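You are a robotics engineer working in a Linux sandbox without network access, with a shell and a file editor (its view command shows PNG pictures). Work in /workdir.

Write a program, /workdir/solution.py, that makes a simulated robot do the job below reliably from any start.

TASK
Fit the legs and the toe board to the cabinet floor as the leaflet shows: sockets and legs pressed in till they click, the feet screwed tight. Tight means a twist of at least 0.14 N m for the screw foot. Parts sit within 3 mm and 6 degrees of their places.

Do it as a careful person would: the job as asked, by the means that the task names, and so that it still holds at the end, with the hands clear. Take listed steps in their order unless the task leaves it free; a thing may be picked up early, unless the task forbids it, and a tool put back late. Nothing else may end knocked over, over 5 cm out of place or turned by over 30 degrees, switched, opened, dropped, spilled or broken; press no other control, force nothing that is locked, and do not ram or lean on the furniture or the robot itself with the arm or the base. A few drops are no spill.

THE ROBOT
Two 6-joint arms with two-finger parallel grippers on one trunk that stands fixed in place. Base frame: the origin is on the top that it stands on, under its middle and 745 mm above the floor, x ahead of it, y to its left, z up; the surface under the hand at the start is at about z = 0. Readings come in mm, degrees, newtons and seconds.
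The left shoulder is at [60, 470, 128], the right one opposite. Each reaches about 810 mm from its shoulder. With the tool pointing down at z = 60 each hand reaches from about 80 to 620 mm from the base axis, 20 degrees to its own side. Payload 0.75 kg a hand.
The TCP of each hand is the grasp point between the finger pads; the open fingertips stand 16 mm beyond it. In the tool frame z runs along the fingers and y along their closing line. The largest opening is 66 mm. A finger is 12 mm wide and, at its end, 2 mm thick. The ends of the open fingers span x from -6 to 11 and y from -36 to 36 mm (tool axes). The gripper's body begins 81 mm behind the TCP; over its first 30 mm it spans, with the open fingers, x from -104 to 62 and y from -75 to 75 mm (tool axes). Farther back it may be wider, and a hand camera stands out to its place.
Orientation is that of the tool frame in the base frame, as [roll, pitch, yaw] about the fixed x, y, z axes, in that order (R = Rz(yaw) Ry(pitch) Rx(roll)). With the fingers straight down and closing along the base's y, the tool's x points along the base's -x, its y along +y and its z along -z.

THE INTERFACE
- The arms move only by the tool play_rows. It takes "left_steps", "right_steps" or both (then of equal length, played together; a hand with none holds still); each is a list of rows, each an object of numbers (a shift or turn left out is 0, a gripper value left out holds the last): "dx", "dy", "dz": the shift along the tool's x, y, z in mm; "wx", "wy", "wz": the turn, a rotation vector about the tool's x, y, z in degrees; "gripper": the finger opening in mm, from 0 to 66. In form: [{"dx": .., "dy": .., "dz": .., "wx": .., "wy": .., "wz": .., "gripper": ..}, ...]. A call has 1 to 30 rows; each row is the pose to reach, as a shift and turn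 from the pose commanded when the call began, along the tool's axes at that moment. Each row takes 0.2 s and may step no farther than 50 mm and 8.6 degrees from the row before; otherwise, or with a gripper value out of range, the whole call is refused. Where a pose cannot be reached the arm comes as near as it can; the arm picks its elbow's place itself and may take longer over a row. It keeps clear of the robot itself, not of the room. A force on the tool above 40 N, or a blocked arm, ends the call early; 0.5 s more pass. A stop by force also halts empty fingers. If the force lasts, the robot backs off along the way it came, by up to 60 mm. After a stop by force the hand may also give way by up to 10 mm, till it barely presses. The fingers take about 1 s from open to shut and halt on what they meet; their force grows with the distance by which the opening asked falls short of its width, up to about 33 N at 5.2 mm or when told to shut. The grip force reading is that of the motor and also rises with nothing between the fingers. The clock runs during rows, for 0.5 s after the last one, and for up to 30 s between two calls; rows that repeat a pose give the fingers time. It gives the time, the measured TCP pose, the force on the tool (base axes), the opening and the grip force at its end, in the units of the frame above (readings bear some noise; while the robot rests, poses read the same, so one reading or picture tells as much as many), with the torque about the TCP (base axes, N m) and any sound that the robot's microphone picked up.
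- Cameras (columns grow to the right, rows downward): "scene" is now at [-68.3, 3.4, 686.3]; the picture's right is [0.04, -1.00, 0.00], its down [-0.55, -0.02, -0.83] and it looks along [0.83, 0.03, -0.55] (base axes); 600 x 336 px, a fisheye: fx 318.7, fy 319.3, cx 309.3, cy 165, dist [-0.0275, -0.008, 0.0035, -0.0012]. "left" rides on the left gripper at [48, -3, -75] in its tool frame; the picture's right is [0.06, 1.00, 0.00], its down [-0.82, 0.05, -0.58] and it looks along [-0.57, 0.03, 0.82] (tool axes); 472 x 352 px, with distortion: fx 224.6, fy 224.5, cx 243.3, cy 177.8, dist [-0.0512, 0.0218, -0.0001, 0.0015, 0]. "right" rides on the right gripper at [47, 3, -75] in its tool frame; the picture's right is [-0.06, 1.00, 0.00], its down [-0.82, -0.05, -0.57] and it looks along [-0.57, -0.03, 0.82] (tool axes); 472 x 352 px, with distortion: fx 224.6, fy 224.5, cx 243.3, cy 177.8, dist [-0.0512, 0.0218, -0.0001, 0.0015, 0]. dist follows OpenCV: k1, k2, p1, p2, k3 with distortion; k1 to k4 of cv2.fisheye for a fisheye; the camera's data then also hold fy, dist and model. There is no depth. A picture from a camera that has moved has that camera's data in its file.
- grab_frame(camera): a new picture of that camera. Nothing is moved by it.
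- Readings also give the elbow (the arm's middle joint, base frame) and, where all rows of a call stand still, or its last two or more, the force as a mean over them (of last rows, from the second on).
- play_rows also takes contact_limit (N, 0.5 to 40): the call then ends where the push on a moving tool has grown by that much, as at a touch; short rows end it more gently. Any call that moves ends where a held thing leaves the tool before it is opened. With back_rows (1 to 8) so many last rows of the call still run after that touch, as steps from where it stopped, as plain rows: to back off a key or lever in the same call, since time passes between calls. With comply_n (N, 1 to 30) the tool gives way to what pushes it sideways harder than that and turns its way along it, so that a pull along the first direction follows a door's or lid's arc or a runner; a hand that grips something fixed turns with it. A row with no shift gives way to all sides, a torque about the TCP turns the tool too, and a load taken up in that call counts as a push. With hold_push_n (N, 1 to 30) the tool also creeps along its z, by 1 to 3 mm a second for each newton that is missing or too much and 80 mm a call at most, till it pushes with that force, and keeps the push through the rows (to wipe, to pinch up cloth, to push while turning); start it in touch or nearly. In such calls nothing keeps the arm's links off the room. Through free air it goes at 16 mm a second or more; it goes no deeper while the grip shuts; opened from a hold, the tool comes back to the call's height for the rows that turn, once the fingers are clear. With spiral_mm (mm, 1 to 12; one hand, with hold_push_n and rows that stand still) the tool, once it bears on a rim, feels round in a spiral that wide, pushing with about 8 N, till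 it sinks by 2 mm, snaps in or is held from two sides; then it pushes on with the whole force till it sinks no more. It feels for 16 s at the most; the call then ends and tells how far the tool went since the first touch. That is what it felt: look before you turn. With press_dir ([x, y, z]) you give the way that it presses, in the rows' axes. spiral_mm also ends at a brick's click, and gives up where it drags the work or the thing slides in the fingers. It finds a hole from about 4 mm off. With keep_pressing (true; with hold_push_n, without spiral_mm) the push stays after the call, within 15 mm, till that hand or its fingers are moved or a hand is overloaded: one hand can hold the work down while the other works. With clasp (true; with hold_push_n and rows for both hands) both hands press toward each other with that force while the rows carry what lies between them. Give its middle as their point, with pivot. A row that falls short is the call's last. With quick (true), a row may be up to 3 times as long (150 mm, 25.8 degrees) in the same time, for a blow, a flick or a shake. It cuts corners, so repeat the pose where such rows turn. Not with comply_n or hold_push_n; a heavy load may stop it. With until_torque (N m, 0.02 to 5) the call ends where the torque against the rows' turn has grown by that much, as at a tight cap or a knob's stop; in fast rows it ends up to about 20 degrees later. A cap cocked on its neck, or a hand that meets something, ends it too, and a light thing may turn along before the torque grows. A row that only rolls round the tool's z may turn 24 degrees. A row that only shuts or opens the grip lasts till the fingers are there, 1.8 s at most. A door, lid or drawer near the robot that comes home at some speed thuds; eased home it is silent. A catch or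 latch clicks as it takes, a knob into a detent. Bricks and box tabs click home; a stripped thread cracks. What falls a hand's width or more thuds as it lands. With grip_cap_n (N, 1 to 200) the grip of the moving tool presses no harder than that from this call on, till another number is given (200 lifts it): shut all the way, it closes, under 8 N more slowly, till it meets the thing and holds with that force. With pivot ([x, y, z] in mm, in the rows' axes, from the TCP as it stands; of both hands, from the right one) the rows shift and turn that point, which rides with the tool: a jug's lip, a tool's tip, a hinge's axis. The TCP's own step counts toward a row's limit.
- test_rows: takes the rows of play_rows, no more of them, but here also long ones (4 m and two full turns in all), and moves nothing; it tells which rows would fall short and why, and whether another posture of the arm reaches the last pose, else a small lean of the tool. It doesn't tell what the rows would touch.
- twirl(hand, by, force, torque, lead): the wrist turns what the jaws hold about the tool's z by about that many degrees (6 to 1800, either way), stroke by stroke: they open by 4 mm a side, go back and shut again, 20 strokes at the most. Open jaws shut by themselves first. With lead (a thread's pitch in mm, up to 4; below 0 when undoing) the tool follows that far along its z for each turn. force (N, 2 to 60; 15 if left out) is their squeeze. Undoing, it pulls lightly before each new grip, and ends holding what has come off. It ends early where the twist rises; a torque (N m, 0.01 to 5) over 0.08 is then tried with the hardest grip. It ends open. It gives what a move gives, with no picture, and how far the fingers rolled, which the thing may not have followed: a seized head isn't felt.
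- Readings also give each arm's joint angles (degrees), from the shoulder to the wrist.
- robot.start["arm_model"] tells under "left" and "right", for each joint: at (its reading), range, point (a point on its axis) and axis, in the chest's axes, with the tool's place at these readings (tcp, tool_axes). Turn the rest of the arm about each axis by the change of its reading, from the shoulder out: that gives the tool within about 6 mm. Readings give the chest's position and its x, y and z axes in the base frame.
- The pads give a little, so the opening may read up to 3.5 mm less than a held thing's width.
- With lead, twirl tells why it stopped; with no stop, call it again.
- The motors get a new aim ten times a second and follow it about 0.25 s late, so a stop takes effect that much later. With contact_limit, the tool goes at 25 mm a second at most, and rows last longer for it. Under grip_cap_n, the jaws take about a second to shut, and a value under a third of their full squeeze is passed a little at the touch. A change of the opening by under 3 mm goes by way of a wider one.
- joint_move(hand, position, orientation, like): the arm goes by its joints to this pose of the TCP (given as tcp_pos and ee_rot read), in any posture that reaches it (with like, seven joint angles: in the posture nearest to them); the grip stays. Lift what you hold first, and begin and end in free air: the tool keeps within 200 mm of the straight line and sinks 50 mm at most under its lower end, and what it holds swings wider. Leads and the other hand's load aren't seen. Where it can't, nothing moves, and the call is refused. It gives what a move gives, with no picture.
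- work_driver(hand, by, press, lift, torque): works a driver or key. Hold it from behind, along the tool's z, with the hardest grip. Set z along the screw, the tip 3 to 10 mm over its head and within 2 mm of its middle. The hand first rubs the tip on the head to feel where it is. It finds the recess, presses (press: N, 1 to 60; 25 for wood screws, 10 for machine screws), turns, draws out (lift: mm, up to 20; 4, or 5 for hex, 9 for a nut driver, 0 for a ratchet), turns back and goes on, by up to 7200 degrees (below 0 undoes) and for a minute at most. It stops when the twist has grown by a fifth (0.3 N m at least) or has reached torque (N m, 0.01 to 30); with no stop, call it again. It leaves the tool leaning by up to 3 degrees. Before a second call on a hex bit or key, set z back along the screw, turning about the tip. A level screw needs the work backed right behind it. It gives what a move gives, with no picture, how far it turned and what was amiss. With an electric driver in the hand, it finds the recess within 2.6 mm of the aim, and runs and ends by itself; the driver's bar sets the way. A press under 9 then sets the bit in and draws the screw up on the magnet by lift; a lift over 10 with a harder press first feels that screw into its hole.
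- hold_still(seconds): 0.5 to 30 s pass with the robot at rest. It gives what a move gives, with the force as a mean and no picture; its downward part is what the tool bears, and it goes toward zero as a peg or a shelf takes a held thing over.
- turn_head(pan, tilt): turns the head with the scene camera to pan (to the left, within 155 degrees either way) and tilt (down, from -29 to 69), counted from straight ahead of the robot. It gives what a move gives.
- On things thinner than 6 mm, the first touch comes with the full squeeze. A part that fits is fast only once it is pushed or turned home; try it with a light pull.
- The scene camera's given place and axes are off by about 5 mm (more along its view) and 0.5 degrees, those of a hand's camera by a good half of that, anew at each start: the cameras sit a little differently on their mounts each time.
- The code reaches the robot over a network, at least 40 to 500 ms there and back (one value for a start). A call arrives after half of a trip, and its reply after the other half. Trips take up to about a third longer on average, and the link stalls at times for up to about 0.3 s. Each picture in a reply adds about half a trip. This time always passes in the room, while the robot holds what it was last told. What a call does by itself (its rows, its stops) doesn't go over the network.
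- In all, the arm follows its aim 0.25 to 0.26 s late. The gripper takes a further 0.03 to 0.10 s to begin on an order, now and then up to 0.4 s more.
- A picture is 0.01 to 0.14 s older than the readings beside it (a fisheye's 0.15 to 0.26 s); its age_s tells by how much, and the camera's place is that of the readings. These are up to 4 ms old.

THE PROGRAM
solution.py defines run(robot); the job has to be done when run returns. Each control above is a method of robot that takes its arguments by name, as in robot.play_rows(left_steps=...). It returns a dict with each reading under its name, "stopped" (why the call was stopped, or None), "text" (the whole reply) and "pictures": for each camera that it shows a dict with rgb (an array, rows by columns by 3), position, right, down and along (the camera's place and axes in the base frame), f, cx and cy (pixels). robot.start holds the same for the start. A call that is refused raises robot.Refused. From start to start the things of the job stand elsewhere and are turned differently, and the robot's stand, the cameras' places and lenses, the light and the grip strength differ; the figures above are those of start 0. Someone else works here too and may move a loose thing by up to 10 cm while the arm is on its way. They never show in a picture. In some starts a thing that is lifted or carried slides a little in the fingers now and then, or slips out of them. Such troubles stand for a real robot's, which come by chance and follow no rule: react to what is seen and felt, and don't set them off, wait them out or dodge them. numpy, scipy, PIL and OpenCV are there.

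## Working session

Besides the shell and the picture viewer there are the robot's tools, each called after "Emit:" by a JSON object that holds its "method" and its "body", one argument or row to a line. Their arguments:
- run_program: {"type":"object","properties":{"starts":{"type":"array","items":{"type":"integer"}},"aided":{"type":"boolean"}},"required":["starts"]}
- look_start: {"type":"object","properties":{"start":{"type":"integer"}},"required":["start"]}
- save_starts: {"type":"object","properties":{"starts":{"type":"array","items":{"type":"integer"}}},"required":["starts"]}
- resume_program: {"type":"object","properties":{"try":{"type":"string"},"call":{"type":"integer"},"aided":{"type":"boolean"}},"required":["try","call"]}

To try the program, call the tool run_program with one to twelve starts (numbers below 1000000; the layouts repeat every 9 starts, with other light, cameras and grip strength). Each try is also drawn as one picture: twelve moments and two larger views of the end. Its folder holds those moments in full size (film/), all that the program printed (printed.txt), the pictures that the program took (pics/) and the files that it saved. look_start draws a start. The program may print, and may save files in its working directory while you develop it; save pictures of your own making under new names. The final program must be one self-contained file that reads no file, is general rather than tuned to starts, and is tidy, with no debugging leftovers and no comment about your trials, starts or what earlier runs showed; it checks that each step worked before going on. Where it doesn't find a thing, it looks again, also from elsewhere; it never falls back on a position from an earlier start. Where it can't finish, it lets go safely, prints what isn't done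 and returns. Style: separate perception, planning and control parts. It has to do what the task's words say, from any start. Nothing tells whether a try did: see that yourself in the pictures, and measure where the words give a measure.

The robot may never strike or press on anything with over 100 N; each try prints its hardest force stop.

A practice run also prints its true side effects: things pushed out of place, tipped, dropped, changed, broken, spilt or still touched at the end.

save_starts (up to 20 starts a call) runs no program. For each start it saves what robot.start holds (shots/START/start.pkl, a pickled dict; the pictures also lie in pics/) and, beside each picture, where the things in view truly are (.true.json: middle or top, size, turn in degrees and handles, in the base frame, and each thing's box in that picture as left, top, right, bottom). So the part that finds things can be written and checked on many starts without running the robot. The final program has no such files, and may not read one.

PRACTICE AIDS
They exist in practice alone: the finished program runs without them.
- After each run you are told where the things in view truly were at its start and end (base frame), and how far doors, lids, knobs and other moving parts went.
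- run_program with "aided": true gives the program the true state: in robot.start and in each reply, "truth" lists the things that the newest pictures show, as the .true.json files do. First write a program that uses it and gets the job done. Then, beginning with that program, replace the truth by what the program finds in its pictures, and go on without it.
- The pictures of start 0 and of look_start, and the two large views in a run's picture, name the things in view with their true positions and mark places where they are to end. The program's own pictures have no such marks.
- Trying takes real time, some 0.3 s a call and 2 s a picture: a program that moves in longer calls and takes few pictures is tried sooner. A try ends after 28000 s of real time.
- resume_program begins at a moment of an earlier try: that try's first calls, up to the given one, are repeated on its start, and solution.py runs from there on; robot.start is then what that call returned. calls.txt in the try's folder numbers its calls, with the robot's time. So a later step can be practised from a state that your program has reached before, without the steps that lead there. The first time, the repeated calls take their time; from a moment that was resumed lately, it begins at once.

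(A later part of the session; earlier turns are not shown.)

```bash
cd /workdir; cat src/h_arm.py src/e_search.py
```

```text
# ======================================================================================
# Control: one arm
# ======================================================================================

EMPTY = 4.0  # shut fingers that read less hold nothing


class Arm:
    """Moves an arm to true poses. aim holds the commanded joint angles, which lead the read ones (q) by sag and friction.

    load is the part in the fingers, hold its pose in the tool's frame, and spread their opening when last open.
    """

    SAG = np.radians([0.22, 0.2, 0.22, 0.9, 0.45, 5.0])  # per N m
    PLAY = np.radians([0.085, 0.115, 0.1, 0.13, 0.18, 0.08])
    PLAY_UNDER_LOAD = np.radians([0, 0.1, 0.08, 0, 0, 0])  # per N m

    def __init__(self, robot, hand):
        self.robot, self.hand = robot, hand
        self.chain = Chain(robot.start, hand)
        self.signs = np.ones(6) if hand == "left" else np.array([-1, 1, 1, -1, 1, -1])
        self.load, self.hold, self.sounds = None, None, []
        self.take(robot.start)
        self.aim, self.in_step = self.q.copy(), False
        self.bias, self.heading = np.zeros((2, 6)), np.zeros(6, int)
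        self.camera = View(robot.start["pictures"][hand])
        self.read_mount = self.mount = self.camera.T = inverse(self.read_pose) @ self.camera.T
        mask_fingers(self.camera, self.mount, OPEN)
        self.seen_at, self.spread = None, OPEN

    @property
    def T(self):
        return self.chain.tool(self.q)

    def take(self, reply):
        hand = self.hand
        self.opening, self.stopped = reply[hand + "_grip_width"], reply.get("stopped")
        self.force, self.moment = np.array(reply[hand + "_wrist_force"]), np.array(reply[hand + "_moment"])
        angles = Rotation.from_euler("xyz", reply[hand + "_ee_rot"], degrees=True)
        self.read_pose = pose(reply[hand + "_tcp_pos"], angles.as_matrix())
        self.q = self.sharpened(self.signs * np.radians(reply[hand + "_joint angles"])[JOINTS], self.read_pose)
        if reply.get("heard"):
            self.sounds.append(str(reply["heard"]))
        if self.load is not None:
            self.load.T = self.T @ self.hold

    def twist(self):
        """The torque about the upright through the pads, in N m; the joints' friction is in it."""
        return (self.moment - np.cross(self.T[:3, :3] @ PAD, self.force) / 1000)[2]

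    def heard(self, *words):
        return any(word in sound for word in words for sound in self.sounds)

    def sharpened(self, q, T):
        """The rounded joint readings q, brought into line with the read pose T."""
        now, J = self.chain.jacobian(q)
        J = J * LEVER[:, None]
        return q + np.linalg.solve(J.T @ J + 900 * np.eye(6), J.T @ (gap(T, now) * LEVER))

    def lag(self, q, heading):
        """Reading minus command for joints that come to rest at q; heading is 1 for those that rose, else 0."""
        load = self.chain.weight_torques(q)
        play = self.PLAY + self.PLAY_UNDER_LOAD * np.abs(load)
        return self.SAG * load + (1 - 2 * heading) * play + self.bias[heading, np.arange(6)]

    def yielding(self, q, force):
        """How much the commands must lead the readings for the tool to push with a force."""
        return self.SAG * (self.chain.jacobian(q)[1][:3].T @ force) / 1000

    def paced(self, aims):
        """The commands, with more between them wherever a row would be too long."""
        rows, waiting = [self.aim], list(aims)[::-1]
        while waiting:
            step = gap(self.chain.links(waiting[-1])[0], self.chain.links(rows[-1])[0])
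            if np.linalg.norm(step[:3]) > 46 or np.linalg.norm(step[3:]) > math.radians(8.3):
                waiting.append((rows[-1] + waiting[-1]) / 2)
            else:
                rows.append(waiting.pop())
        return rows[1:]

    def send(self, aims, grip=None):
        """Plays commanded joint angles as rows. A stop is a trouble, as is a load that is gone."""
        aims, self.spread = self.paced(aims), grip or self.spread
        for first in range(0, len(aims), 30):
            origin, rows = inverse(self.chain.links(self.aim)[0]), []
            for aim in aims[first:first + 30]:
                step = origin @ self.chain.links(aim)[0]
                values = np.r_[step[:3, 3], np.degrees(rot_log(step[:3, :3]))].round(4).tolist()
                rows.append(dict(zip(("dx", "dy", "dz", "wx", "wy", "wz"), values)))
                if grip is not None:
                    rows[-1]["gripper"] = float(grip)
            try:
                self.take(self.robot.play_rows(**{self.hand + "_steps": rows}))
            except self.robot.Refused as refusal:
                self.in_step = False
                raise Trouble(f"the {self.hand} arm refused a move: {refusal}") from None
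            self.aim = aims[first + len(rows) - 1].copy()
            if self.stopped:
                self.aim, self.in_step = self.q.copy(), False
                raise Trouble(f"the {self.hand} arm {self.stopped}")
            if self.load is not None and self.opening < EMPTY:
                raise Trouble(f"the {self.load.kind} has slipped out of the {self.hand} hand")

    def ease_to(self, aim, rows=3):
        self.send([*np.linspace(self.aim, aim, rows + 1)[1:], aim])

    def follow(self, path, grip=None, rest=1, force=None):
        """Takes the joints through the readings in path, pushing with a force. In free air it learns how they lag."""
        aims, expected = [self.aim], self.q
        for q in path:
            moving = np.abs(q - expected) > 3e-4
            self.heading = np.where(moving, q > expected, self.heading).astype(int)
            aim = q - self.lag(q, self.heading)
            aims.append(np.where(moving, aim, aims[-1]) if force is None else aim + self.yielding(q, force))
            expected = np.where(moving, q, expected)
        far = np.abs(path[-1] - self.q) > 0.02
        self.send(aims[1:] + aims[-1:] * rest, grip)
        if force is None and rest and self.in_step:
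            self.bias[self.heading, np.arange(6)] += 0.15 * far * np.clip(self.q - path[-1], -0.01, 0.01)

    def postures(self, poses):
        path = self.chain.solve(np.array(poses))
        if not np.isfinite(path).all():
            raise Trouble(f"the {self.hand} arm cannot reach {poses[-1][:3, 3].round()}")
        return path

    def line(self, start, goal, stride):
        twist = gap(goal, start)
        count = 1 + int(max(np.linalg.norm(twist[:3]), 230 * np.linalg.norm(twist[3:])) / stride)
        return list(self.postures([nudged(start, twist * (i + 1) / count) for i in range(count)]))

    def glide(self, goal, stride=10.0, rest=1):
        self.follow(self.line(self.T, goal, stride), rest=rest)

    def settle(self, goal, across, height, point=PAD, tries=4):
        """Corrects the arm till a point of the tool is near enough to where it is at the goal."""
        for _ in range(tries):
            miss = apply(goal, point) - apply(self.T, point)
            if np.hypot(*miss[:2]) < across and abs(miss[2]) < height:
                break
            if miss[2] > height:
                above = shifted(goal, 7 * UP)
                self.follow(self.line(self.T, above, 6) + self.line(above, shifted(goal, 0.5 * UP), 3))
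            else:
                miss[2] *= miss[2] < -height / 2
                J = self.chain.jacobian(self.q)[1]
                self.ease_to(self.aim + np.linalg.solve(J.T @ (J * LEVER[:, None] ** 2) + 400 * np.eye(6), J[:3].T @ miss), 1)

    def bear(self, goal, push, rows=3):
        """Commands the tool down to the goal, and beyond by as much as makes it push with so many newtons."""
        q, deeper = self.postures([goal, shifted(goal, -5 * UP)])
        self.heading = (deeper > q).astype(int)
        lag = self.lag(q, self.heading)
        lag[[0, 3, 5]] = (self.SAG * self.chain.weight_torques(q))[[0, 3, 5]]
        self.ease_to(q - lag + self.yielding(q, -push * UP), rows)

    def relax(self):
        """Takes all push off the tool."""
        self.ease_to(self.q - self.SAG * self.chain.weight_torques(self.q))

    def shut(self):
        self.send([self.aim] * 2, 0)

    def open(self):
        self.load = None
        self.send([self.aim] * 2, self.spread)

    def resync(self):
        """In free air, commands the pose where the arm rests, so that the command is known again after a stop."""
        T, like = self.chain.links(self.q)[0], np.insert(np.degrees(self.q * self.signs), 2, 0.0)
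        angles = Rotation.from_matrix(T[:3, :3]).as_euler("xyz", degrees=True)
        self.aim = self.q.copy()
        try:
            self.take(self.robot.joint_move(hand=self.hand, position=T[:3, 3].tolist(), orientation=angles.tolist(),
                                            like=like.tolist()))
            self.in_step = not self.stopped
        except self.robot.Refused:
            self.in_step = False

    def picture(self):
        """A picture of the hand camera, placed where the kinematics put it."""
        view = View(self.robot.grab_frame(camera=self.hand)["pictures"][self.hand])
        self.q = self.sharpened(self.q, view.T @ inverse(self.read_mount))
        view.T = self.T @ self.mount
        mask_fingers(view, self.mount, self.opening)
        return view

    def set_mount(self, mount):
        """Takes a better mount of the camera, and keeps the camera where it was known to be."""
        tip = self.chain.ends()[1] @ self.mount @ inverse(mount)
        self.chain.errors[6:12], self.mount = gap(tip, np.eye(4)), mount

    def look(self, scene, free=(), draws=1000):
        """Fits a new picture to the landmarks and the free things. A good fit also corrects the kinematics."""
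        view, T = self.picture(), self.T
        self.chain.drift(1e3 if self.seen_at is None else np.linalg.norm(gap(T, self.seen_at) * LEVER))
        self.seen_at = T
        wanted = scene.landmarks() + list(free)
        fit = Fit(view, scene.things(), self.chain.tool_cov(self.q), free, wanted, T[:3, 3]).solve(draws)
        if fit.support() > 0.4:
            self.chain.learn(self.q, view.T @ inverse(self.mount), fit.cov[:6, :6])
        return fit


# ======================================================================================
# Perception: finding the panel, and parts whose place is not known
# ======================================================================================

ROUND = ("socket", "leg", "foot")
SEEN = 0.33  # the share of its edges that a thing must show

# How a part can rest on a flat top, as (pitch, roll) in degrees; it is supplied in the first way.
RESTS = {
    "socket": [(0, 0), (30, 0), (102, 0), (180, 0)],
    "leg": [(0, 0), (90, 0), (180, 0)],
    "foot": [(0, 0), (55, 0), (90, 0), (180, 0)],
    "clip": [(25, 0), (180, 0), (-90, 0), (0, 90), (0, -90)],
    "board": [(0, 0), (90, 0)],
    "easel": [(0, 0)],
}
# The turns from the jig's axes, in degrees, that are tried for things that are not round. The easel faces the jig.
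YAWS = {"board": range(0, 180, 10), "easel": range(-40, 41, 10)}
# What holds a part upright in the jig, and the height of the part's origin over its top.
NESTS = {"socket": ("tray", 0.0), "foot": ("rack", 2.0), "clip": ("posts", -5.0)}


def jig_at(T):
    return [Thing("panel", PANEL, T)] + [Thing(name, shape, T) for name, shape in JIG.items()]


def attitude(rest, yaw=0.0):
    return Rotation.from_euler("xyz", [math.radians(rest[1]), math.radians(rest[0]), yaw]).as_matrix()


def stand_height(kind, R):
    """The height of the origin of a part that rests on a flat top, turned by R."""
    return -(SHAPES[kind].skin @ R[2]).min()


def on_end(kind, T):
    """Whether a part at T looks the same however it is turned about the vertical."""
    return kind in ROUND and abs(T[2, 2]) > 0.99


def resting_doubt(kind, T, shift):
    """The doubt of a part that rests on something at T."""
    return spread((shift, shift, 0.4), (0, 0, 0 if on_end(kind, T) else 5))


def tops_under(jig, xy):
    """Height of the jig or bench at these places, and the number of the thing that is met there."""
    eye = np.r_[xy.mean(0), 1e6]
    rays = unit(np.c_[xy, np.zeros(len(xy))] - eye)
    depth, _, index = cast(jig, eye, rays)
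    return eye[2] + rays[:, 2] * depth, index


def find_panel(view):
    """The panel's pose, level on the bench, from its blue label and the edges round it. The view is aligned to it."""
    warmth = tones(view.rgb)[..., 0]
    blue = (warmth < np.median(warmth) - 4.2) & ~view.mask
    tape = cv2.morphologyEx(blue.astype(np.uint8), cv2.MORPH_CLOSE, np.ones((5, 15)))
    count, patches = cv2.connectedComponents(tape)
    stated, fits = view.T, []
    for number in range(1, count):
        view.T = stated
        spots = view.on_plane(np.argwhere(patches == number)[:, ::-1], -BENCH_TOP)[:, :2]
        middle, size, angle = cv2.minAreaRect(spots.astype(np.float32))
        if abs(max(size) - LABEL_LENGTH) < 50 and min(size) < 50:
            for yaw in np.radians(angle + 90 * (size[0] > size[1]) + np.array([0, 180])):
                view.T = stated
                T = pose((*middle, -BENCH_TOP), rot_z(yaw)) @ pose((-LABEL_X, 0, 0))
                loose = np.diag(spread((8, 10, 4), (0.7, 0.7, 2.5)) ** 2)
                fit = Fit(view, jig_at(T), loose, pivot=np.r_[middle, -BENCH_TOP]).solve(3000)
                fits.append((fit.support(), inverse(view.T) @ T))
    support, seen = max(fits, key=lambda fit: fit[0], default=(0, None))
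    view.T = stated
    if support < 0.5:
        return None
    T = stated @ seen
    T = pose(view.on_plane(view.project(T[None, :3, 3]), -BENCH_TOP)[0], rot_z(yaw_of(T)))
    view.T = T @ inverse(seen)
    return T


def refit(view, things, thing, starts=()):
    """Fits a thing to the edges in a well placed view, from its pose and from other starts."""
    before, others, trials = thing.T, [other for other in things if other is not thing], []
    for start in (before, *starts):
        thing.T = start
        fit = Fit(view, others + [thing], free=[thing], wanted=[thing]).solve(2000)
        trials.append(((fit.found() - SEEN).sum(), fit.support(), thing.T))
    _, thing.support, T = max(trials, key=lambda trial: trial[0])
    thing.T = T if thing.support > SEEN else before


def second_opinion(fit, thing, doubt, starts):
    """Unless a fit leaves no question about a thing, tries it more widely and keeps what is clearly better."""
    thing.support = fit.support(thing)
    if thing.support < 0.75:
        other = Thing(thing.kind, thing.shape, thing.T, doubt)
        refit(fit.view, [known for known in fit.things if known is not thing], other, starts)
        if other.support > thing.support + 0.08:
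            thing.T, thing.support = other.T, other.support


def tones(rgb):
    """Warmth and lightness of colours, each in units of what the light may change."""
    level = np.log(rgb + 10.0)
    return np.stack([(level[..., 0] - level[..., 2]) / 0.13, level.mean(-1) / 0.4], -1)


class Finder:
    """Tries parts in all their resting poses where a picture is greyer or lighter than the drawing of the known things."""

    def __init__(self, view, jig, known):
        self.view, self.jig, self.things, self.eye = view, jig, jig + known, view.T[:3, 3]
        self.stride = 1 if view.fisheye else 2
        u, v = np.meshgrid(np.arange(0, view.width, self.stride), np.arange(0, view.height, self.stride))
        self.rays, self.size = view.rays(np.stack([u, v], -1)), u.shape
        picture = view.rgb[v, u].reshape(-1, 3)
        self.depth, colour, _ = cast(self.things, self.eye, self.rays)
        self.usable = np.isfinite(self.depth) & ~view.mask[v, u].ravel()
        self.trust = np.c_[np.clip((256 - picture.max(1)) / 12, 0.25, 1), np.ones(len(picture))]
        self.seen, drawn = tones(picture), tones(colour)
        if self.usable.any():
            self.seen -= np.median((self.seen - drawn)[self.usable], 0)
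        self.misfit = self.loss(slice(None), drawn)
        odd = ((drawn - self.seen)[:, 0] * self.trust[:, 0] > 1.3) | ((self.seen - drawn)[:, 1] > 1.3)
        self.odd = cv2.blur((odd & self.usable).reshape(self.size).astype(np.float32), (7, 7)).ravel() > 0.25

    def loss(self, cells, expected):
        return np.log1p((((self.seen[cells] - expected) * self.trust[cells]) ** 2).sum(-1))

    def cells(self, points):
        uv = self.view.project(points)
        inside = self.view.shows(uv, self.stride)
        u, v = np.moveaxis(np.where(inside[..., None], uv / self.stride + 0.5, 0).astype(int), -1, 0)
        return v * self.size[1] + u, inside

    def rate(self, kind, R, places):
        """How much better the picture is explained by a part at each of some close places: in all, and by area."""
        thing = Thing(kind, SHAPES[kind], pose(places.mean(0), R))
        toward = thing.middle - self.eye
        across = unit(np.cross(toward, self.view.T[:3, 0]))
        grid = np.linspace(-1, 1, 24) * thing.shape.reach
        rays = unit(toward + grid[:, None, None] * across + grid[:, None] * unit(np.cross(toward, across))).reshape(-1, 3)
        depth, colour, index = cast([thing], self.eye, rays)
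        blur = 1.2 * np.linalg.norm(toward) / self.view.K[0, 0] / (grid[1] - grid[0])
        mixed = cv2.GaussianBlur(np.c_[colour, index == 0].reshape(24, 24, 4), (0, 0), blur).reshape(-1, 4)[index == 0]
        points = (self.eye + rays[index == 0] * depth[index == 0, None] - thing.p) + places[:, None]
        cells, inside = self.cells(points)
        shown = inside & self.usable[cells] & (self.depth[cells] > np.linalg.norm(points - self.eye, axis=-1) - 2)
        gain = ((self.misfit[cells] - self.loss(cells, tones(mixed[:, :3] / mixed[:, 3:]))) * shown).sum(1)
        return gain * (grid[1] - grid[0]) ** 2, gain / max(points.shape[1], 1)

    def polished(self, kind, T):
        """The best pose near T."""
        around = np.array(list(itertools.product((-1, 0, 1), (-1, 0, 1), (0,)))) * SHAPES[kind].reach
        for share in (0.07, 0.04, 0.02, 0.01):
            trials = []
            for turn in (0,) if on_end(kind, T) else (-1.5 * share, 0, 1.5 * share):
                U = turned(T, rot_z(turn), apply(T, SHAPES[kind].middle))
                places = U[:3, 3] + share * around
                trials += zip(self.rate(kind, U[:3, :3], places)[0], (pose(p, U[:3, :3]) for p in places))
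            T = max(trials, key=lambda trial: trial[0])[1]
        return T

    def guesses(self, kind, rests, area):
        """The best poses of a kind of part in each tile of the area, which is (low x and y, high x and y)."""
        shape, found = SHAPES[kind], {}
        xy = np.stack(np.meshgrid(*(np.arange(a, b, shape.reach / 8) for a, b in zip(*area))), -1).reshape(-1, 2)
        tops, under = tops_under(self.jig, xy)
        names = np.array([thing.kind for thing in self.jig] + ["floor"])[under]
        nest, nested = NESTS.get(kind, ("", 0.0))
        flat = np.isin(names, ("panel", "mat", "tray", "rack", "backdrop"))
        ways = [(rest, flat, stand_height(kind, attitude(rest))) for rest in rests] + [((0, 0), names == nest, nested)]
        for rest, allowed, height in ways:
            for yaw in [0] if on_end(kind, attitude(rest)) else YAWS.get(kind, range(0, 360, 20)):
                R = attitude(rest, yaw_of(self.jig[0].T) + math.radians(yaw))
                places = np.c_[xy, tops + height][allowed]
                cells, inside = self.cells(places + R @ shape.middle)
                places = places[inside & self.odd[cells]]
                tiles = np.round(places / [1.6 * shape.reach, 1.6 * shape.reach, 6]) @ [1, 1e3, 1e6]
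                for tile in np.unique(tiles):
                    gain = self.rate(kind, R, places[tiles == tile])[0]
                    p = places[tiles == tile][gain.argmax()]
                    key = (rest, *np.round(p / (0.8 * shape.reach)))
                    if gain.max() > found.get(key, (0,))[0]:
                        found[key] = (gain.max(), pose(p, R))
        return [T for _, T in sorted(found.values(), key=lambda guess: -guess[0])]

    def rating(self, kind, T):
        return tuple(value[0] for value in self.rate(kind, T[:3, :3], T[None, :3, 3]))

    def merit(self, thing):
        return self.rating(thing.kind, thing.T)[0] * (1 + thing.support)

    def sharpened(self, kind, T):
        """The part at about T with its edges fitted, end for end if that explains the picture better."""
        shape = SHAPES[kind]
        starts = [T] if on_end(kind, T) or kind in YAWS else [T, turned(T, rot_z(math.pi), apply(T, shape.middle))]
        trials = [Thing(kind, shape, U, resting_doubt(kind, T, max(4, shape.reach / 7))) for U in (T, *starts)]
        for thing in trials[1:]:
            refit(self.view, self.things, thing)
        return max(trials, key=self.merit)

    def confirmed(self, things):
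        """Takes in and gives those of the things that the picture does not speak against."""
        kept = [thing for thing in things if self.rating(thing.kind, thing.T)[1] > -0.1]
        for thing in kept:
            self.take(thing)
        return kept

    def take(self, thing):
        """Adds a thing to the known ones."""
        depth, colour, _ = cast([thing], self.eye, self.rays)
        cells = np.flatnonzero(depth < self.depth)
        self.depth[cells] = depth[cells]
        self.misfit[cells] = np.minimum(self.misfit[cells], self.loss(cells, tones(colour[cells])))
        self.things.append(thing)

    def find(self, wanted, area, seats=None):
        """Up to so many things of each wanted kind that stand as supplied.

        With seats, which are (kind, pose) pairs, also things that sit in one of these or have fallen over.
        """
        guesses, found = [(kind, T) for kind, T in seats or () if kind in wanted], []
        for kind, count in wanted.items():
            rests = RESTS[kind] if seats is not None else [] if kind in NESTS else RESTS[kind][:1]
            guesses += [(kind, self.polished(kind, T)) for T in self.guesses(kind, rests, area)[:8 + 4 * count]]
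        queue = [self.sharpened(kind, T) for kind, T in guesses if self.rating(kind, T)[1] > 0.1]
        while queue:
            thing = max(queue, key=self.merit)
            queue.remove(thing)
            if self.rating(thing.kind, thing.T)[1] > 0.15:
                found.append(thing)
                self.take(thing)
                full = sum(other.kind == thing.kind for other in found) == wanted[thing.kind]
                queue = [other for other in queue
                         if not (full and other.kind == thing.kind) and thing.distance(other.skin).min() > -8]
        return found
```

```bash
cd /workdir; cat src/d_kit.py; sed -n 1,188p src/b_shapes.py; cat src/a_geom.py
```

```text
# ======================================================================================
# Perception: the shapes of the kit, of its jig and of the fingers
# ======================================================================================

SOCKET_HEIGHT, SOCKET_FLOOR, PEG = 26.0, 4.0, 11.0
LEG_HEIGHT, HEAD, STEM = 67.5, 14.2, 19.0
RING, CHANNEL_X, CHANNEL_FLOOR, CHANNEL_LIP, CHANNEL_DROP = 12.0, -44.0, -23.0, 6.0, 26.0
BOARD_LENGTH, BOARD_HEIGHT, PANEL_THICKNESS = 301.5, 80.0, 18.0

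# The origin of a part lies on its axis, in the face that it rests on once it is fitted.
SHAPES = {
    "socket": Shape(Lathe([(0, -PEG, "black"), (6.8, -PEG, "black"), (6.8, 0, "black"), (25.9, 0, "black"),
                           (25.9, 3.3, "black"), (21, 4, "black"), (21, SOCKET_HEIGHT, "black"),
                           (17.2, SOCKET_HEIGHT, "cavity"), (17.2, SOCKET_FLOOR, "cavity"), (0, SOCKET_FLOOR, "cavity")])),
    "leg": Shape(Lathe([(0, 0, "steel"), (16, 0, "steel"), (16, 60.2, "brass"), (16, LEG_HEIGHT, "brass"),
                        (12.3, LEG_HEIGHT, "cavity"), (12.3, 30, "cavity"), (0, 30, "cavity")])),
    "foot": Shape(Lathe([(0, -STEM, "black"), (10.5, -STEM, "black"), (10.5, 0, "black"), (23.6, 0, "black"),
                         (23.6, 11.5, "black"), (22.2, 13.8, "black"), (16, HEAD, "pad"), (0, HEAD, "pad")])),
    "clip": Shape(Lathe([(16.7, 0, "white"), (21.5, 0, "white"), (21.5, RING, "white"), (16.7, RING, "white"),
                         (16.7, 0, "white")]),
                  Block((-34, -8, 0), (-19, 8, RING), "white"),
                  Block((-37.5, -15, -CHANNEL_DROP), (-34, 15, RING), "white"),
                  Block((-53.1, -15, -CHANNEL_DROP), (-50.6, 15, CHANNEL_LIP), "white"),
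                  Block((-50.6, -15, -CHANNEL_DROP), (-37.5, 15, CHANNEL_FLOOR), "white")),
    "board": Shape(Block((-6, -BOARD_LENGTH / 2, 0), (6, BOARD_LENGTH / 2, BOARD_HEIGHT), "white")),
    "easel": Shape(Block((-96, -210, 0), (96, 210, 2), "card"),
                   Placed(Block((-2, -210, 4), (2, 210, 305), "white"), (96, 0, 0), rot([0, -0.514, 0]))),
}

# The panel's origin is the middle of its top; its -x side bears the blue label.
HOLES = [(-45.0, 105.0), (-45.0, -105.0), (85.0, 105.0), (85.0, -105.0)]
LABEL_X, LABEL_LENGTH = -111.0, 200.0
MAT_TOP, BENCH_TOP = -PANEL_THICKNESS, -30.0
PANEL = Shape(Block((-125, -152.5, MAT_TOP), (125, 152.5, 0), "birch"),
              Block((LABEL_X - 9, -LABEL_LENGTH / 2, 0), (LABEL_X + 9, LABEL_LENGTH / 2, 0.05), "blue"),
              Block((-125.01, -152.5, MAT_TOP), (-125, 152.5, 0), "white"),
              *[Placed(Lathe([(7.4, 0, "bore"), (7.4, 0.05, "bore"), (0, 0.05, "bore")]), (x, y, 0)) for x, y in HOLES])
POST = Lathe([(19.5, MAT_TOP, "beech"), (19.5, 8, "beech"), (15.5, 8, "beech"), (15.5, 13, "beech"), (0, 13, "beech")])
JIG = {
    "mat": Shape(Block((-166, -399.5, BENCH_TOP), (167, 399.5, MAT_TOP), "mat")),
    "stops": Shape(*[Block((x * 134, y * 153, MAT_TOP), (x * 91, y * 163, -8), "beech") for x in (-1, 1) for y in (-1, 1)],
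                   *[Block((-134, y * 153, MAT_TOP), (-125.7, y * 118, -8), "beech") for y in (-1, 1)]),
    "tray": Shape(Block((0, -335, MAT_TOP), (145, -190, -5), "beech")),
    "rack": Shape(Block((-140, 268, MAT_TOP), (140, 308, 2), "beech")),
    "posts": Shape(Placed(POST, (-65, -220, 0)), Placed(POST, (-65, -305, 0))),
    "holders": Shape(*[Block((x * 122, 365 + y * 6.5, MAT_TOP), (x * 98, 365 + y * 16, -4), "beech")
                       for x in (-1, 1) for y in (-1, 1)]),
    "backdrop": Shape(Block((-450, -650, BENCH_TOP - 20), (210, 530, BENCH_TOP), "bench")),
}

# One finger as the hand camera sees it, in tool axes with y counted from the pad. Its first four sides are true edges.
FINGER = np.array([(-19.8, 5.15, -34.4), (-1.5, 0, 16), (8.4, 0, 16), (8.4, 2.1, 16), (16, 18.3, -21.4), (22, 22, -34),
                   (26, 30, -40), (26, 70, -40), (-40, 70, -70), (-32, 7, -70)])


def finger_lines(opening, sides, count=12):
    """Points along the first sides of both fingers' outlines, in tool axes, and the sides' directions."""
    ends = FINGER + [0, opening / 2, 0]
    runs = (np.roll(ends, -1, 0) - ends)[sides]
    points = ends[sides, None] + (np.arange(count)[:, None] + 0.5) / count * runs[:, None]
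    runs = np.broadcast_to(unit(runs)[:, None], points.shape)
    return [(points.reshape(-1, 3) * [1, y, 1], runs.reshape(-1, 3) * [y, 1, y]) for y in (1, -1)]


def mask_fingers(view, mount, opening):
    mask = np.zeros(view.mask.shape, np.uint8)
    for points, _ in finger_lines(opening, slice(None)):
        cv2.fillPoly(mask, [np.round(view.pixels(apply(inverse(mount), points))).astype(np.int32)], 1)
    view.mask = cv2.dilate(mask, np.ones((7, 7), np.uint8)) > 0


def fit_mount(views, mount):
    """The hand camera's pose on the tool, from the fingers' edges in (view, opening) pairs."""
    prior, state = np.diag(spread(3.0, 0.3) ** -2), np.zeros(6)
    for reach in (24, 16, 10, 6, 3, 2):
        rows, misses, offsets = [], [], np.arange(-reach, reach + 0.1, 0.25)
        for view, opening in views:
            points, runs = map(np.vstack, zip(*finger_lines(opening, [0, 1, 3])))
            def project(p, twist=state):
                return view.pixels(apply(inverse(nudged(mount, twist)), p))
            uv = project(points)
            along = unit(project(points + 0.05 * runs) - uv)
            normal = np.c_[along[:, 1], -along[:, 0]]
            inner, outer = (view.sample(uv + (offsets[:, None, None] + d) * normal).mean(-1) for d in (-1, 1))
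            rise = (outer - inner) * (inner < 130)
            good = (rise.max(0) > 14) & (rise.argmax(0) % (len(offsets) - 1) > 0)
            rows.append(np.stack([((project(points, state + d) - uv) * normal).sum(1) / 1e-4 for d in 1e-4 * np.eye(6)], 1)[good])
            misses.append(offsets[rise.argmax(0)][good])
        J, miss, change = np.vstack(rows), np.concatenate(misses), np.zeros(6)
        for scale in (reach, reach / 2, reach / 4, reach / 4):
            weight = 0.5 / (1 + ((miss - J @ change) / scale) ** 2) ** 2
            change = np.linalg.solve(J.T @ (J * weight[:, None]) + prior, J.T @ (weight * miss) - prior @ state)
        state = state + change
    return nudged(mount, state)
# ======================================================================================
# Perception: solids that can be drawn and matched against pictures
# ======================================================================================

COLOURS = {
    "birch": (218, 182, 135), "beech": (170, 143, 110), "mat": (124, 104, 82), "bench": (190, 160, 120),
    "black": (62, 60, 60), "cavity": (44, 42, 41), "steel": (128, 126, 131), "brass": (180, 145, 72),
    "pad": (142, 138, 135), "white": (212, 207, 198), "blue": (90, 130, 190), "bore": (105, 75, 48),
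    "card": (200, 195, 188),
}


def box_distance(excess):
    return np.linalg.norm(np.maximum(excess, 0), axis=-1) + np.minimum(excess.max(-1), 0)


class Lathe:
    """A solid of revolution about z. The outline is (radius, z, colour of the face that follows), anticlockwise."""

    def __init__(self, outline):
        self.r = np.array([o[0] for o in outline], float)
        self.z = np.array([o[1] for o in outline], float)
        self.normals = unit(np.c_[np.diff(self.z), -np.diff(self.r)])
        self.colour = np.array([COLOURS[o[2]] for o in outline[:-1]], float)
        around = np.linspace(0, 2 * math.pi, 16, endpoint=False)
        self.walls = [(max(r0, r1), z0, z1) for r0, r1, z0, z1 in zip(self.r, self.r[1:], self.z, self.z[1:]) if z1 > z0]
        rims = {(r, z) for r, z0, z1 in self.walls for z in np.linspace(z0, z1, 2 + int((z1 - z0) / 25))}
        self.skin = np.vstack([np.c_[r * np.cos(around), r * np.sin(around), z + 0 * around] for r, z in sorted(rims)])

    def distance(self, points):
        """Distance of the points from the solid, hollows counted as filled; below zero inside."""
        radius = np.hypot(points[..., 0], points[..., 1])
        return np.min([box_distance(np.stack([radius - r, np.abs(points[..., 2] - (z0 + z1) / 2) - (z1 - z0) / 2], -1))
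                       for r, z0, z1 in self.walls], 0)

    def hit(self, eye, rays):
        """Distance along each ray to the solid, and the colour and the normal there."""
        r0, z0, dr, dz = self.r[:-1], self.z[:-1], np.diff(self.r), np.diff(self.z)
        flat = np.abs(dz) < 1e-9
        slope = dr / np.where(flat, 1, dz)
        up = np.where(np.abs(rays[:, 2:]) < 1e-9, 1e-9, rays[:, 2:])
        base = r0 + slope * (eye[2] - z0)
        a = (rays[:, :2] ** 2).sum(1)[:, None] - (slope * up) ** 2
        b = (rays[:, :2] @ eye[:2])[:, None] - base * slope * up
        disc = b * b - a * (eye[:2] @ eye[:2] - base ** 2)
        root = np.sqrt(np.maximum(disc, 0))
        best = np.full(a.shape, np.inf)
        for sign in (1, -1):
            t = (-b + sign * root) / np.where(np.abs(a) < 1e-12, 1e-12, a)
            along = (eye[2] + t * up - z0) / np.where(flat, 1, dz)
            good = (disc > 0) & (t > 0) & (along >= 0) & (along <= 1) & ~flat
            best = np.where(good & (t < best), t, best)
        t = (z0 - eye[2]) / up
        along = (np.hypot(eye[0] + t * rays[:, :1], eye[1] + t * rays[:, 1:2]) - r0) / np.where(dr == 0, 1, dr)
        best = np.where(flat & (t > 0) & (along >= 0) & (along <= 1), t, best)
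        depth, face = best.min(1), best.argmin(1)
        outward = unit(eye[:2] + np.minimum(depth, 1e9)[:, None] * rays[:, :2])
        return depth, self.colour[face], np.c_[outward * self.normals[face, :1], self.normals[face, 1]]

    def edges(self, eye, step):
        """Points and tangents along the rims and the outline seen from the eye; step is the angle between points."""
        points, tangents = [], []
        distance, bearing = math.hypot(eye[0], eye[1]), math.atan2(eye[1], eye[0])
        pitch = step * max(40.0, math.hypot(distance, eye[2] - self.z.mean()))
        for r, z in zip(self.r, self.z):
            if r > 0:
                a = bearing + np.linspace(0, 2 * math.pi, int(np.clip(6.3 * r / pitch, 14, 60)), endpoint=False)
                points.append(np.c_[r * np.cos(a), r * np.sin(a), np.full(len(a), z)])
                tangents.append(np.c_[-np.sin(a), np.cos(a), 0 * a])
        for r0, r1, z0, z1 in zip(self.r, self.r[1:], self.z, self.z[1:]):
            count = int(abs(z1 - z0) / pitch)
            cosine = (r0 + (r1 - r0) / (z1 - z0) * (eye[2] - z0)) / max(distance, 1e-6) if count else 1
            if abs(cosine) < 1:
                for a in (bearing + math.acos(cosine), bearing - math.acos(cosine)):
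                    ends = np.array([[r * math.cos(a), r * math.sin(a), z] for r, z in ((r0, z0), (r1, z1))])
                    share = (np.arange(count)[:, None] + 0.5) / count
                    points.append(ends[0] + share * (ends[1] - ends[0]))
                    tangents.append(np.tile(unit(ends[1] - ends[0]), (count, 1)))
        return np.vstack(points), np.vstack(tangents)


class Block:
    """A box between two corners."""

    def __init__(self, low, high, colour):
        self.low, self.high = np.minimum(low, high).astype(float), np.maximum(low, high).astype(float)
        self.colour = np.array(COLOURS[colour], float)
        self.corners = np.array(list(itertools.product(*zip(self.low, self.high))))
        self.skin = np.array(list(itertools.product(*(np.linspace(a, b, 2 + int((b - a) / 25)) for a, b in zip(self.low, self.high)))))

    def distance(self, points):
        return box_distance(np.maximum(self.low - points, points - self.high))

    def hit(self, eye, rays):
        rays = np.where(np.abs(rays) < 1e-9, 1e-9, rays)
        a, b = (self.low - eye) / rays, (self.high - eye) / rays
        enter = np.minimum(a, b)
        near, far = enter.max(1), np.maximum(a, b).min(1)
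        normals = -np.sign(rays) * np.eye(3)[enter.argmax(1)]
        return np.where((near <= far) & (near > 0), near, np.inf), np.broadcast_to(self.colour, rays.shape), normals

    def edges(self, eye, step):
        points, tangents = [], []
        for i, j in itertools.combinations(range(8), 2):
            if i ^ j in (1, 2, 4):
                line = line_points(self.corners[i], self.corners[j], eye, step)
                points.append(line)
                tangents.append(np.tile(unit(self.corners[j] - self.corners[i]), (len(line), 1)))
        return np.vstack(points), np.vstack(tangents)


def line_points(a, b, eye, step):
    """Points between a and b that lie evenly apart as seen from the eye."""
    share = np.linspace(0, 1, 25)
    seen = unit(a + share[:, None] * (b - a) - eye)
    arc = np.r_[0, np.cumsum(np.linalg.norm(np.diff(seen, axis=0), axis=1))]
    count = int(arc[-1] / step + 0.3)
    return a + np.interp((np.arange(count) + 0.5) / max(count, 1) * arc[-1], arc, share)[:, None] * (b - a)


class Placed:
    """A solid that is shifted and turned."""

    def __init__(self, solid, p, R=None):
        self.solid, self.T, self.back = solid, pose(p, R), inverse(pose(p, R))
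        self.skin = apply(self.T, solid.skin)

    def distance(self, points):
        return self.solid.distance(apply(self.back, points))

    def hit(self, eye, rays):
        depth, colour, normals = self.solid.hit(apply(self.back, eye), rays @ self.T[:3, :3])
        return depth, colour, normals @ self.back[:3, :3]

    def edges(self, eye, step):
        points, tangents = self.solid.edges(apply(self.back, eye), step)
        return apply(self.T, points), tangents @ self.back[:3, :3]


class Shape:
    """The solids of a thing, in its own frame."""

    def __init__(self, *solids):
        self.solids, self.skin = solids, np.vstack([solid.skin for solid in solids])
        self.low, self.high = self.skin.min(0), self.skin.max(0)
        self.middle, self.reach = (self.low + self.high) / 2, np.linalg.norm(self.high - self.low) / 2


class Thing:
    """A shape at a pose. doubt holds the pose's standard deviations, support how much of it a picture last showed."""

    def __init__(self, kind, shape, T, doubt=None):
        self.kind, self.shape, self.T, self.support = kind, shape, T, 0.0
        self.doubt = np.zeros(6) if doubt is None else doubt

    @property
    def p(self):
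        return self.T[:3, 3]

    @property
    def middle(self):
        return apply(self.T, self.shape.middle)

    @property
    def skin(self):
        return apply(self.T, self.shape.skin)

    def distance(self, points):
        own = apply(inverse(self.T), points)
        return np.min([solid.distance(own) for solid in self.shape.solids], 0)


def cast(things, eye, rays):
    """Distance, colour under light from above, and index of the thing that each ray meets first."""
    depth, colour, index = np.full(len(rays), np.inf), np.zeros((len(rays), 3)), np.full(len(rays), -1)
    for number, thing in enumerate(things):
        to_middle = thing.middle - eye
        near = np.flatnonzero(to_middle @ to_middle - np.maximum(rays @ to_middle, 0) ** 2 < thing.shape.reach ** 2)
        if len(near):
            own_eye, own_rays = apply(inverse(thing.T), eye), rays[near] @ thing.T[:3, :3]
            for solid in thing.shape.solids:
                t, paint, normals = solid.hit(own_eye, own_rays)
                first = t < depth[near]
                depth[near[first]], index[near[first]] = t[first], number
                colour[near[first]] = paint[first] * (0.74 + 0.26 * normals[first] @ thing.T[2, :3, None])
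    return depth, colour, index


import contextlib
import itertools
import math
import typing

import cv2
import numpy as np
from scipy.spatial.transform import Rotation

# ======================================================================================
# Geometry (mm and radians unless a name says degrees; poses are 4 x 4 matrices)
# ======================================================================================

AHEAD, LEFT, UP = np.eye(3)


class Trouble(Exception):
    """A step did not go as planned."""


def unit(v):
    v = np.asarray(v, float)
    return v / np.maximum(np.linalg.norm(v, axis=-1, keepdims=True), 1e-12)


def rot(v):
    return cv2.Rodrigues(np.asarray(v, float).reshape(3))[0]


def rot_log(R):
    return Rotation.from_matrix(R).as_rotvec()


def rot_z(angle):
    return rot([0, 0, angle])


def pose(p=(0, 0, 0), R=None):
    T = np.eye(4)
    T[:3, 3] = p
    if R is not None:
        T[:3, :3] = R
    return T


def inverse(T):
    return pose(-T[:3, :3].T @ T[:3, 3], T[:3, :3].T)


def apply(T, points):
    return np.asarray(points, float) @ T[:3, :3].T + T[:3, 3]


def shifted(T, shift):
    return pose(T[:3, 3] + shift, T[:3, :3])


def turned(T, R, about):
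    """The pose T turned by R about a point."""
    return pose(about + R @ (T[:3, 3] - about), R @ T[:3, :3])


def nudged(T, twist):
    """The pose T shifted by twist[:3] and turned about its own origin by twist[3:]."""
    return pose(T[:3, 3] + twist[:3], rot(twist[3:]) @ T[:3, :3])


def gap(A, B):
    """The twist that takes B to A."""
    return np.r_[A[:3, 3] - B[:3, 3], rot_log(A[:3, :3] @ B[:3, :3].T)]


def yaw_of(T):
    return math.atan2(T[1, 0], T[0, 0])


def lean_of(T):
    return math.acos(min(1.0, T[2, 2]))


def wrap(angle, period=2 * math.pi):
    return (angle + period / 2) % period - period / 2


def swing(a, b):
    """The shortest turn that takes direction a to direction b."""
    axis = np.cross(unit(a), unit(b))
    return rot(unit(axis) * math.atan2(np.linalg.norm(axis), unit(a) @ unit(b)))


def spread(shift, degrees):
    """Standard deviations of a twist."""
    return np.r_[np.broadcast_to(shift, 3), np.radians(np.broadcast_to(degrees, 3))]
```

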